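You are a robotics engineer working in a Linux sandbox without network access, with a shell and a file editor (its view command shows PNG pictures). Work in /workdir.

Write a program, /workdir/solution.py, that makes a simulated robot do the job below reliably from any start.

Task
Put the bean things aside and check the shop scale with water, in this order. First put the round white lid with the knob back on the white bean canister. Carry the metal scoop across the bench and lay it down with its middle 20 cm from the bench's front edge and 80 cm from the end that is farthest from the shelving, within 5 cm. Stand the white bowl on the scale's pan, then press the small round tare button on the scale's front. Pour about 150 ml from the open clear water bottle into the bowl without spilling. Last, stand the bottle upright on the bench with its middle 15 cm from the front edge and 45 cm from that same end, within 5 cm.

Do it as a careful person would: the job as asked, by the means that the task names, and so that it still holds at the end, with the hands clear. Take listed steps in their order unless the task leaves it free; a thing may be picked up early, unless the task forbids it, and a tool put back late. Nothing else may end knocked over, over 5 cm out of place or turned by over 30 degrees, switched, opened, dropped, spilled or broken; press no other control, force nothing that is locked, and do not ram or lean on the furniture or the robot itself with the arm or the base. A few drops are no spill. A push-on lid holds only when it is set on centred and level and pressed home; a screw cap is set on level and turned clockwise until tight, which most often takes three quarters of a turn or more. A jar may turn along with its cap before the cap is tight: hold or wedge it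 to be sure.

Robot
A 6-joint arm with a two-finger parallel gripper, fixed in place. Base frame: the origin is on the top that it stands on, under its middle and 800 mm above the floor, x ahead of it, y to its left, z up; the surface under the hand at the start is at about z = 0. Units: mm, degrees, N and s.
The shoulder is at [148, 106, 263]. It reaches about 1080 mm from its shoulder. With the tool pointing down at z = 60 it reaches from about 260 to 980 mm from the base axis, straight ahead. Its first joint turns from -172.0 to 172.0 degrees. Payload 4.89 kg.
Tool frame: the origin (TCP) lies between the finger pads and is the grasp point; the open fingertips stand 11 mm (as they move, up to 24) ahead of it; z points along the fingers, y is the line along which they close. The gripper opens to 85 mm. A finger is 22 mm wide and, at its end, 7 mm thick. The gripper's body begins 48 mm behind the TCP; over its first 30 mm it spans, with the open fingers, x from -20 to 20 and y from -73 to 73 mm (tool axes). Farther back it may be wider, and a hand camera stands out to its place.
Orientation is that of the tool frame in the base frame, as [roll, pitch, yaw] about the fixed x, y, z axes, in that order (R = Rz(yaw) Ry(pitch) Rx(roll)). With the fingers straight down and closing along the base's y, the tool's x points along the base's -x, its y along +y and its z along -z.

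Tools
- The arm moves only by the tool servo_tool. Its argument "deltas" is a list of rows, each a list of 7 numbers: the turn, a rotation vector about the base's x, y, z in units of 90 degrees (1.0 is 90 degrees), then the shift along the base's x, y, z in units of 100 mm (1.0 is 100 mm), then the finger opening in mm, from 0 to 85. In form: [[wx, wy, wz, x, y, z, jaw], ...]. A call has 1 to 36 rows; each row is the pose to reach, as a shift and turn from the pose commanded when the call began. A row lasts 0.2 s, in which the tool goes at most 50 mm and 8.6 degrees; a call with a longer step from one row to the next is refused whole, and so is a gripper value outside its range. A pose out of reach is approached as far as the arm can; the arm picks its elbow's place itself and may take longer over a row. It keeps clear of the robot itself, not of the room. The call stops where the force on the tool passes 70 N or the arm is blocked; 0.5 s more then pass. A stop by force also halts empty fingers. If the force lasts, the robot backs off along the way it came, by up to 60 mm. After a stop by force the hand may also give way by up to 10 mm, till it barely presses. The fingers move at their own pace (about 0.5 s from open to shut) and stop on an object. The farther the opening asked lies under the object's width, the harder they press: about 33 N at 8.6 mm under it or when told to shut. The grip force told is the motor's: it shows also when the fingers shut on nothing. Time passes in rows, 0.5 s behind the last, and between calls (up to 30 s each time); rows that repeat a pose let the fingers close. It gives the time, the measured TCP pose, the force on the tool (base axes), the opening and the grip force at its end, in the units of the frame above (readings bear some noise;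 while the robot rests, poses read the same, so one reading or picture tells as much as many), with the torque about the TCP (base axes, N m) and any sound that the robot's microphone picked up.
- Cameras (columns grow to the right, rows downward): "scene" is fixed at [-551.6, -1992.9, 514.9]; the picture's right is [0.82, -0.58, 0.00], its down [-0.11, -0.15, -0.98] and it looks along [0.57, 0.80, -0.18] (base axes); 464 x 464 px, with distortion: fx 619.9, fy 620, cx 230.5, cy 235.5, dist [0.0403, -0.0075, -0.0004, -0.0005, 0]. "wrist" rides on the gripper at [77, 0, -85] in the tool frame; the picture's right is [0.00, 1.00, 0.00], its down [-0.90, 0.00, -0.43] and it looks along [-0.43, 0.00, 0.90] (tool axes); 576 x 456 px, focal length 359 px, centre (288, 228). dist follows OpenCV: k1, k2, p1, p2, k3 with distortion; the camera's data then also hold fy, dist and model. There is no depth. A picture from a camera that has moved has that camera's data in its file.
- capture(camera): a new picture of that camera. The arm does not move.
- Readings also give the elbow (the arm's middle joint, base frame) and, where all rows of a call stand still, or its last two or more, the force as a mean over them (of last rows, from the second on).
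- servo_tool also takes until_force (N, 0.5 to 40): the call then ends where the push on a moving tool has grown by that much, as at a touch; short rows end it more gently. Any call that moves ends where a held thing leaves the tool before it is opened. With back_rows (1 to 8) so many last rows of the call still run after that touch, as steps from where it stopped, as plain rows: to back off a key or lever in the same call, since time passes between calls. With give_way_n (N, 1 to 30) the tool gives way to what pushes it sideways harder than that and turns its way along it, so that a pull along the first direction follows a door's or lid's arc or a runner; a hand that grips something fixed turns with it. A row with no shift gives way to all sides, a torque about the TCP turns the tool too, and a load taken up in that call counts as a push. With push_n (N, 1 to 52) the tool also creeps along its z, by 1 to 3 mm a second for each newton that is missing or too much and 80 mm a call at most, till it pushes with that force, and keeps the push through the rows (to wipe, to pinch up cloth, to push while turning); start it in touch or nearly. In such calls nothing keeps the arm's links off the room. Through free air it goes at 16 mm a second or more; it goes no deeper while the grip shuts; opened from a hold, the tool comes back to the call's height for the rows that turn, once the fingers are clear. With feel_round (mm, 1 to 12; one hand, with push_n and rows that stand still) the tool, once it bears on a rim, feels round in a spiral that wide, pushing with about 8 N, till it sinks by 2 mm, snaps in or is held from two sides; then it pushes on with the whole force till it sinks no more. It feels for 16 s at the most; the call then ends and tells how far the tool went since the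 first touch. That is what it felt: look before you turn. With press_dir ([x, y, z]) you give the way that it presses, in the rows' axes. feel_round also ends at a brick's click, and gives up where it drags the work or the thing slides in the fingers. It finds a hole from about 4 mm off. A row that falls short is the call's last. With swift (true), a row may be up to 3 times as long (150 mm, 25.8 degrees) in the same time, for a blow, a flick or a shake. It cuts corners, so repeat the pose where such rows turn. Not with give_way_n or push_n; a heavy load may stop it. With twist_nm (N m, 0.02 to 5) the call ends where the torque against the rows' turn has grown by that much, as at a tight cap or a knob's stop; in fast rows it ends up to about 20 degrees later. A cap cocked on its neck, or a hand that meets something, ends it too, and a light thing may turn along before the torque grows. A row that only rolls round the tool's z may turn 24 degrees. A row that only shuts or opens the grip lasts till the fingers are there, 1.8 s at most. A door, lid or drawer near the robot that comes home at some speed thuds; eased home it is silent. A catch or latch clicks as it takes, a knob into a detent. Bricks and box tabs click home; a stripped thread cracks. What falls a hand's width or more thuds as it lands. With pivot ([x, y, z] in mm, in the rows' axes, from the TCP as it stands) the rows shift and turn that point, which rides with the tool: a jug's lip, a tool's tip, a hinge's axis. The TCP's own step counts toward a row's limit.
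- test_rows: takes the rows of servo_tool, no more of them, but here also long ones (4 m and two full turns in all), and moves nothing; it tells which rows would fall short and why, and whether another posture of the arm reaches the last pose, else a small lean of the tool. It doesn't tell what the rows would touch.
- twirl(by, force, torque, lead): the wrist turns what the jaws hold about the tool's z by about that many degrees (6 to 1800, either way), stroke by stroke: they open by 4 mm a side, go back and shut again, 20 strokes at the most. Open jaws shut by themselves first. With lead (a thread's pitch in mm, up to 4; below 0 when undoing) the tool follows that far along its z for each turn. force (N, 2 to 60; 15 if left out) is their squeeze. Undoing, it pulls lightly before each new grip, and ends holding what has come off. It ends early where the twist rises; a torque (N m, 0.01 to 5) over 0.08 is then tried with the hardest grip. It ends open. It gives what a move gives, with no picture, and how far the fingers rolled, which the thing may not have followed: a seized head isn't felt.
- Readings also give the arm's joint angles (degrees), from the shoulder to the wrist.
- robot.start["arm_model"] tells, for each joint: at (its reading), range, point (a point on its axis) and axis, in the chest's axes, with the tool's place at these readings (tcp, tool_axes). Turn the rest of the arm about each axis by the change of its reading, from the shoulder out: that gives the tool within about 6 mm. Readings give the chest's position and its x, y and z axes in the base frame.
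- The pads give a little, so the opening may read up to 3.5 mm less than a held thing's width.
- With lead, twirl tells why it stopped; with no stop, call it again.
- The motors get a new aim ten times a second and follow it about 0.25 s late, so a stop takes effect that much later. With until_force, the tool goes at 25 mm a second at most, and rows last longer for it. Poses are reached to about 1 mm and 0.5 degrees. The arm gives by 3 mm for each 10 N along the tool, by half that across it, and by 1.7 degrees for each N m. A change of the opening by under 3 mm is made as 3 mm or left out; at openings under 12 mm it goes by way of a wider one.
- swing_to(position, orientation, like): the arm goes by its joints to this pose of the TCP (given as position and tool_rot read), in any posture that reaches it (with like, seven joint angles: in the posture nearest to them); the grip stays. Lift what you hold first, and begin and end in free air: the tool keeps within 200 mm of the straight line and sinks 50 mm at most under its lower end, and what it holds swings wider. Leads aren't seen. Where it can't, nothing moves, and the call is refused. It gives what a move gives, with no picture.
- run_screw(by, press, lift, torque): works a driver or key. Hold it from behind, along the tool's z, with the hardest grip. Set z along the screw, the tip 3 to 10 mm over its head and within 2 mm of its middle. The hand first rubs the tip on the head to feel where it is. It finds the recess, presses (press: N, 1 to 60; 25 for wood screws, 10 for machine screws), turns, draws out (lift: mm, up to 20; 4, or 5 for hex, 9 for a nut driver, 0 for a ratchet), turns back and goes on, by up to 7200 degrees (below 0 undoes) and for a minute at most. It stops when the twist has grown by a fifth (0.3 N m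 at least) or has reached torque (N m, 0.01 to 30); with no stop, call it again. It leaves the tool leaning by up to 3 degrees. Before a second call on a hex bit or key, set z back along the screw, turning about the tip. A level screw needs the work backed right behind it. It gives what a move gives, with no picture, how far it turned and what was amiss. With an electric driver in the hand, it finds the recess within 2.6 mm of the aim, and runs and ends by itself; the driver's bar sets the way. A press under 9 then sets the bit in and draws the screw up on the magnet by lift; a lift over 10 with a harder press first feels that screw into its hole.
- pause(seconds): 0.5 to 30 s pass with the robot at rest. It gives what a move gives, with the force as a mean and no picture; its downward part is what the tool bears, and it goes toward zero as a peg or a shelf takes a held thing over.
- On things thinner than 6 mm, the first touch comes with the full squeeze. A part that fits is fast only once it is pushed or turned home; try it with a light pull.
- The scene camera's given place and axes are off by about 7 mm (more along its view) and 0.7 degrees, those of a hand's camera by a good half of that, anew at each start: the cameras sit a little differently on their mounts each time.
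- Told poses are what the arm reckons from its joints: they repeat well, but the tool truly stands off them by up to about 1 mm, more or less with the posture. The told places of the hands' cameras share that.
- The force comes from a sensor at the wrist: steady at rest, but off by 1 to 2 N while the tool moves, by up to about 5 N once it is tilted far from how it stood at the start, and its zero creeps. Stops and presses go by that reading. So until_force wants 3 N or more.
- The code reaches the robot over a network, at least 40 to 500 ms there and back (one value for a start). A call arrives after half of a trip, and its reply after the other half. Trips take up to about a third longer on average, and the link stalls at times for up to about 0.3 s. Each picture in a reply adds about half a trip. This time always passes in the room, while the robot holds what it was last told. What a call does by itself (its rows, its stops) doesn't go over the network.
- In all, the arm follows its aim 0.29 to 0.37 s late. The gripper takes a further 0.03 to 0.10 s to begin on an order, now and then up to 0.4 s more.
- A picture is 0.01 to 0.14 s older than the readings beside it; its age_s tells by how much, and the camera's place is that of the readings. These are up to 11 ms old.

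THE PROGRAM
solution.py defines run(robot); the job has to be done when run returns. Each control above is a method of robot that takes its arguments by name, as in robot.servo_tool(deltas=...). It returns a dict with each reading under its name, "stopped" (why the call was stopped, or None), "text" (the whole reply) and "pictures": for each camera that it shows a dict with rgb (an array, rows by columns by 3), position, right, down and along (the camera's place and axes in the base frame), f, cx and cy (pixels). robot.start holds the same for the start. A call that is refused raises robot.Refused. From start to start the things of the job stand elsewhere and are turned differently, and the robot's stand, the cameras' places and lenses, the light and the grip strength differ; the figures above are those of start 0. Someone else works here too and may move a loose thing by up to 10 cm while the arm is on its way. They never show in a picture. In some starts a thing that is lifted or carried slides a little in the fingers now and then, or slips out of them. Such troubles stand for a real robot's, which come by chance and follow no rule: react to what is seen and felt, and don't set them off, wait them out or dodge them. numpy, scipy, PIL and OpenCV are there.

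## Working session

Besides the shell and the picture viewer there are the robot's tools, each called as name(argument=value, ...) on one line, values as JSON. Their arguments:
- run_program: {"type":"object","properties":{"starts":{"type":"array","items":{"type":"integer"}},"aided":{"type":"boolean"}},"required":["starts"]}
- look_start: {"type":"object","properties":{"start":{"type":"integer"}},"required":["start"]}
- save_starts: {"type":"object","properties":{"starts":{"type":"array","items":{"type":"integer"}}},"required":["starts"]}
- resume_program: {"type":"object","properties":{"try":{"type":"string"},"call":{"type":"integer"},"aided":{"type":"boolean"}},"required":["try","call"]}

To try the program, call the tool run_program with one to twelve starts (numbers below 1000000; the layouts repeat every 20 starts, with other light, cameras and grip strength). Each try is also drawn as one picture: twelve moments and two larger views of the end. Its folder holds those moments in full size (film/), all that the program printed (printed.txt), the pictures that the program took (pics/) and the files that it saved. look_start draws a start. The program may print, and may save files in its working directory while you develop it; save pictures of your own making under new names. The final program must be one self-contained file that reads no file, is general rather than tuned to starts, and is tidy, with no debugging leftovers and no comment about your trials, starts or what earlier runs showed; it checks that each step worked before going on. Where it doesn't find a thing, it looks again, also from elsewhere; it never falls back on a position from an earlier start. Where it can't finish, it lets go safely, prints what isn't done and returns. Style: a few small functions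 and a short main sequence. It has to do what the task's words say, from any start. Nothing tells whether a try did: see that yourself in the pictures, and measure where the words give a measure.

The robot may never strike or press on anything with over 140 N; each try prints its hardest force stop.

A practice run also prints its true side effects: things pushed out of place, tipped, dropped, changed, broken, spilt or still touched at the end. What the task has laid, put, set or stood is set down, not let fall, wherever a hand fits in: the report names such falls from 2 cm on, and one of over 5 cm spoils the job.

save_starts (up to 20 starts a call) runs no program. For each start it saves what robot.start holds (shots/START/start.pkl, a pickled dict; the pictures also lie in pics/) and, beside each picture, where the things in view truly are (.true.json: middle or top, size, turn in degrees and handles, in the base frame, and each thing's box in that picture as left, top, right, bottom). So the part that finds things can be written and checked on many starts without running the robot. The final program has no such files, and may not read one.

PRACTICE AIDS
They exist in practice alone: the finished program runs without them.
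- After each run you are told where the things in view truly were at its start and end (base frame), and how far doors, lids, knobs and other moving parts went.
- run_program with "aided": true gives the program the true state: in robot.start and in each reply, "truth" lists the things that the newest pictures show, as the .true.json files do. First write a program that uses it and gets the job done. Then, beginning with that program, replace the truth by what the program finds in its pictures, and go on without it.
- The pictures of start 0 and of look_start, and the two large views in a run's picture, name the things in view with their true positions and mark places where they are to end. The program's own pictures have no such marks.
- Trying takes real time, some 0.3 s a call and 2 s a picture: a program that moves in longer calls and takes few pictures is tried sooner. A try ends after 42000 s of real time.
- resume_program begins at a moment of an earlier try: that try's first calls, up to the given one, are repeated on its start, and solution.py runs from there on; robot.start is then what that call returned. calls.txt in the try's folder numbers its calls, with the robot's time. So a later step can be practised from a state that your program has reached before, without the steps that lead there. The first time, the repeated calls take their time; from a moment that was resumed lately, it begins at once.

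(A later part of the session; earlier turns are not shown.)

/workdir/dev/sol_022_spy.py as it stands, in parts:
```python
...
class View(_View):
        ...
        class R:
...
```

```bash
cd /workdir && cmp solution.py runs/044_start52898/solution.py && python - <<'E'
import numpy as np, glob
from PIL import Image, ImageDraw
D={58301:(-45,(267,-256),(118,-399),(332,-687)),
92743:(0,(370,57),(368,-151),(716,-201)),
16484:(0,(370,58),(369,-149),(719,-195)),
77025:(-45,(267,-256),(119,-408),(325,-688)),
39867:(0,(370,57),(366,-148),(716,-202)),
64108:(0,(370,57),(367,-143),(716,-200)),
85690:(45,(186,267),(329,121),(628,338)),
23951:(0,(370,58),(370,-146),(719,-201)),
46713:(-45,(302,-150),(171,-308),(370,-579)),
10335:(-45,(302,-221),(144,-367),(361,-649)),
99177:(-45,(302,-221),(149,-377),(369,-656)),
52898:(-45,(302,-221),(142,-367),(361,-651)),
27493:(-45,(302,-150),(157,-299),(373,-586))}
for k,(a,c,s,b) in D.items():
    a=np.radians(a);R=np.array([[np.cos(a),-np.sin(a)],[np.sin(a),np.cos(a)]]);c=np.array(c)
    print(k,'scoop off %.0f'%np.linalg.norm(s-(c+R@(0,-205))),'bottle off %.0f'%np.linalg.norm(b-(c+R@(350,-255))))
ds=sorted(glob.glob('runs/04[34]_*'))
W=Image.new('RGB',(5*400,3*400))
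for k,d in enumerate(ds):
    i=Image.open(glob.glob(d+'/film/11_*')[0]).convert('RGB').crop((120,0,520,400))
    ImageDraw.Draw(i).text((4,385),d[5:],fill='yellow'); W.paste(i,(k%5*400,k//5*400))
W.save('dev/ends044.png')
E
```

```text
58301 scoop off 4 bottle off 4
92743 scoop off 4 bottle off 5
16484 scoop off 2 bottle off 2
77025 scoop off 8 bottle off 10
39867 scoop off 4 bottle off 6
64108 scoop off 6 bottle off 4
85690 scoop off 2 bottle off 15
23951 scoop off 1 bottle off 4
46713 scoop off 19 bottle off 1
10335 scoop off 13 bottle off 8
99177 scoop off 14 bottle off 7
52898 scoop off 15 bottle off 8
27493 scoop off 4 bottle off 9
```

View /workdir/dev/ends044.png

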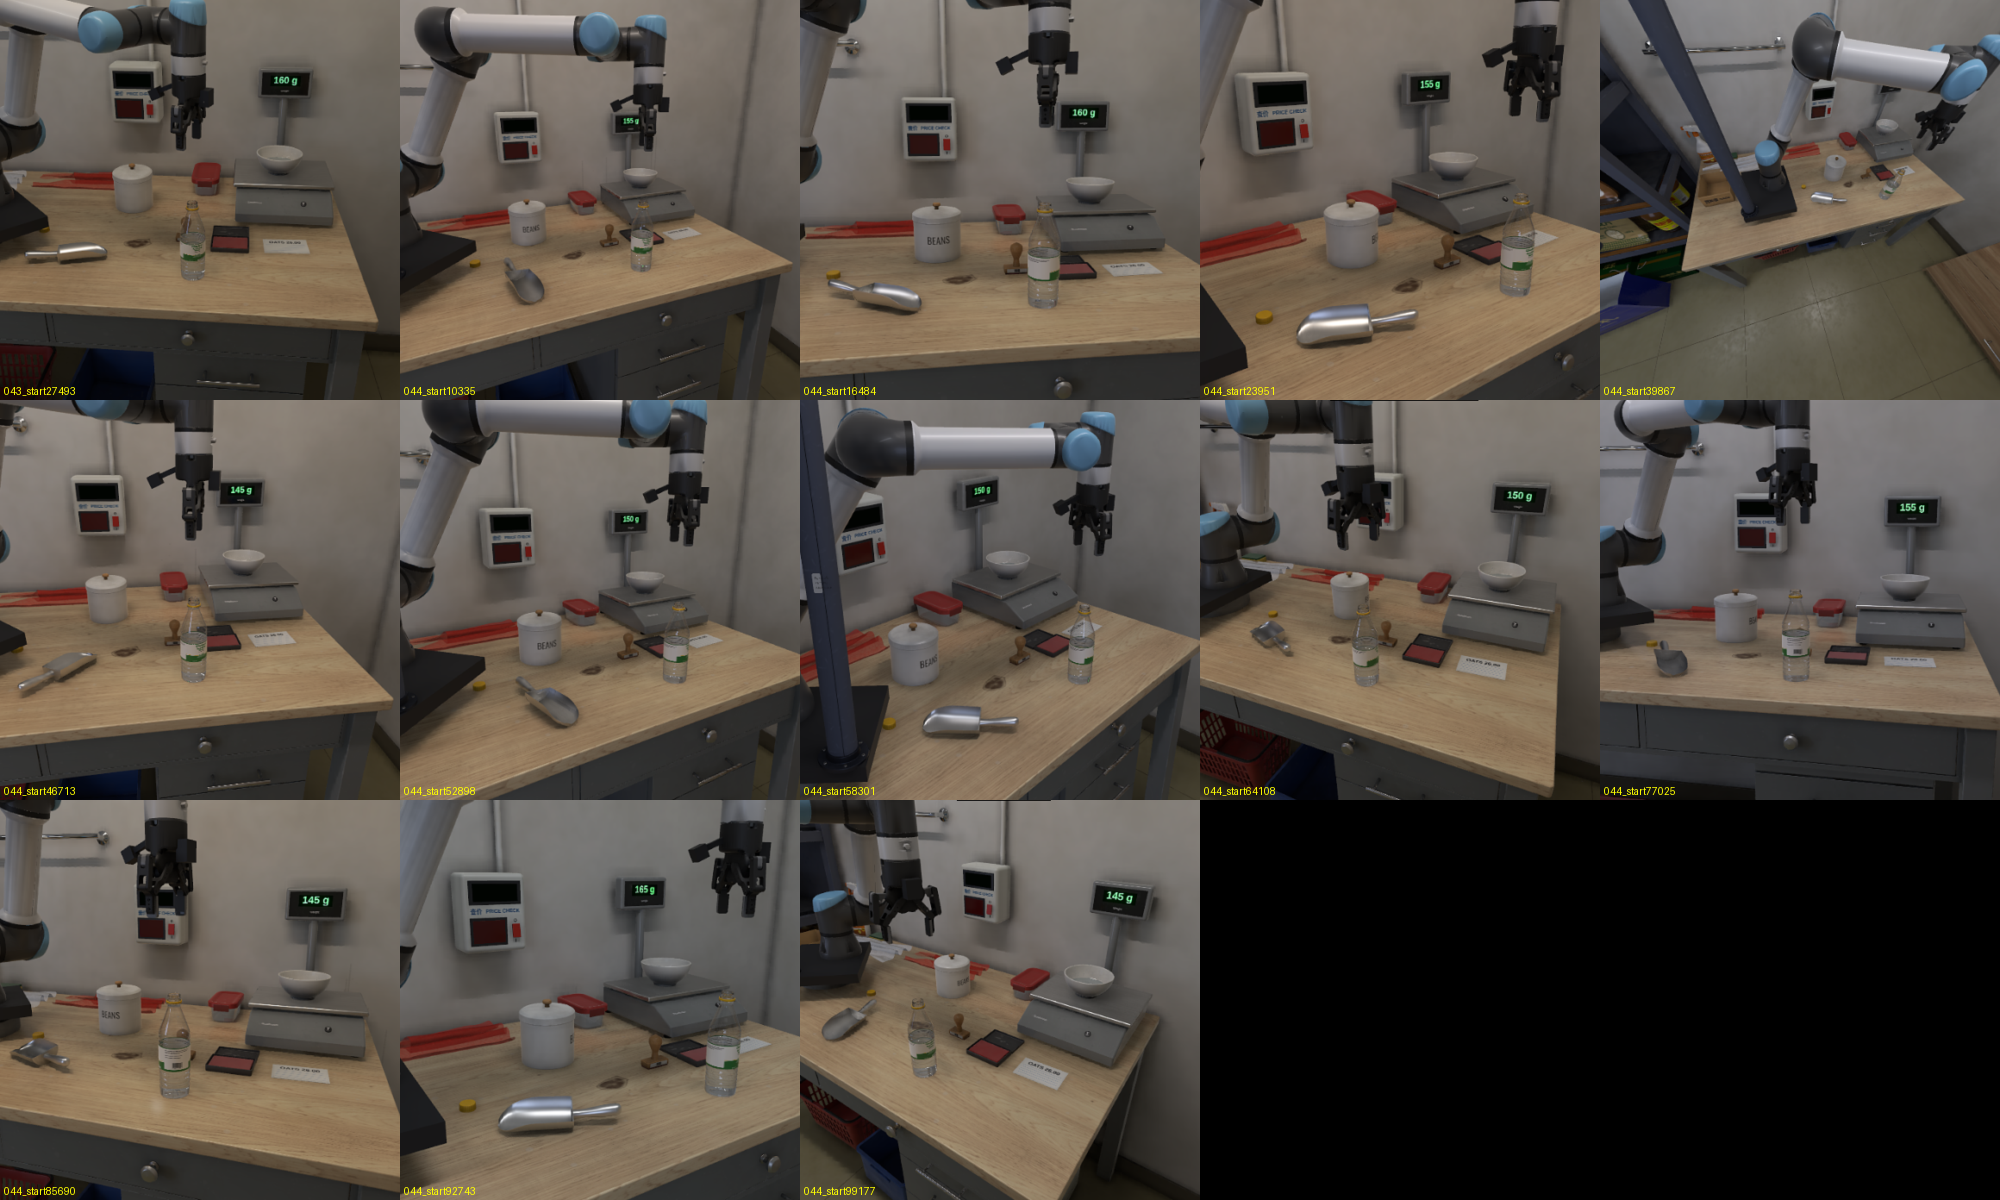

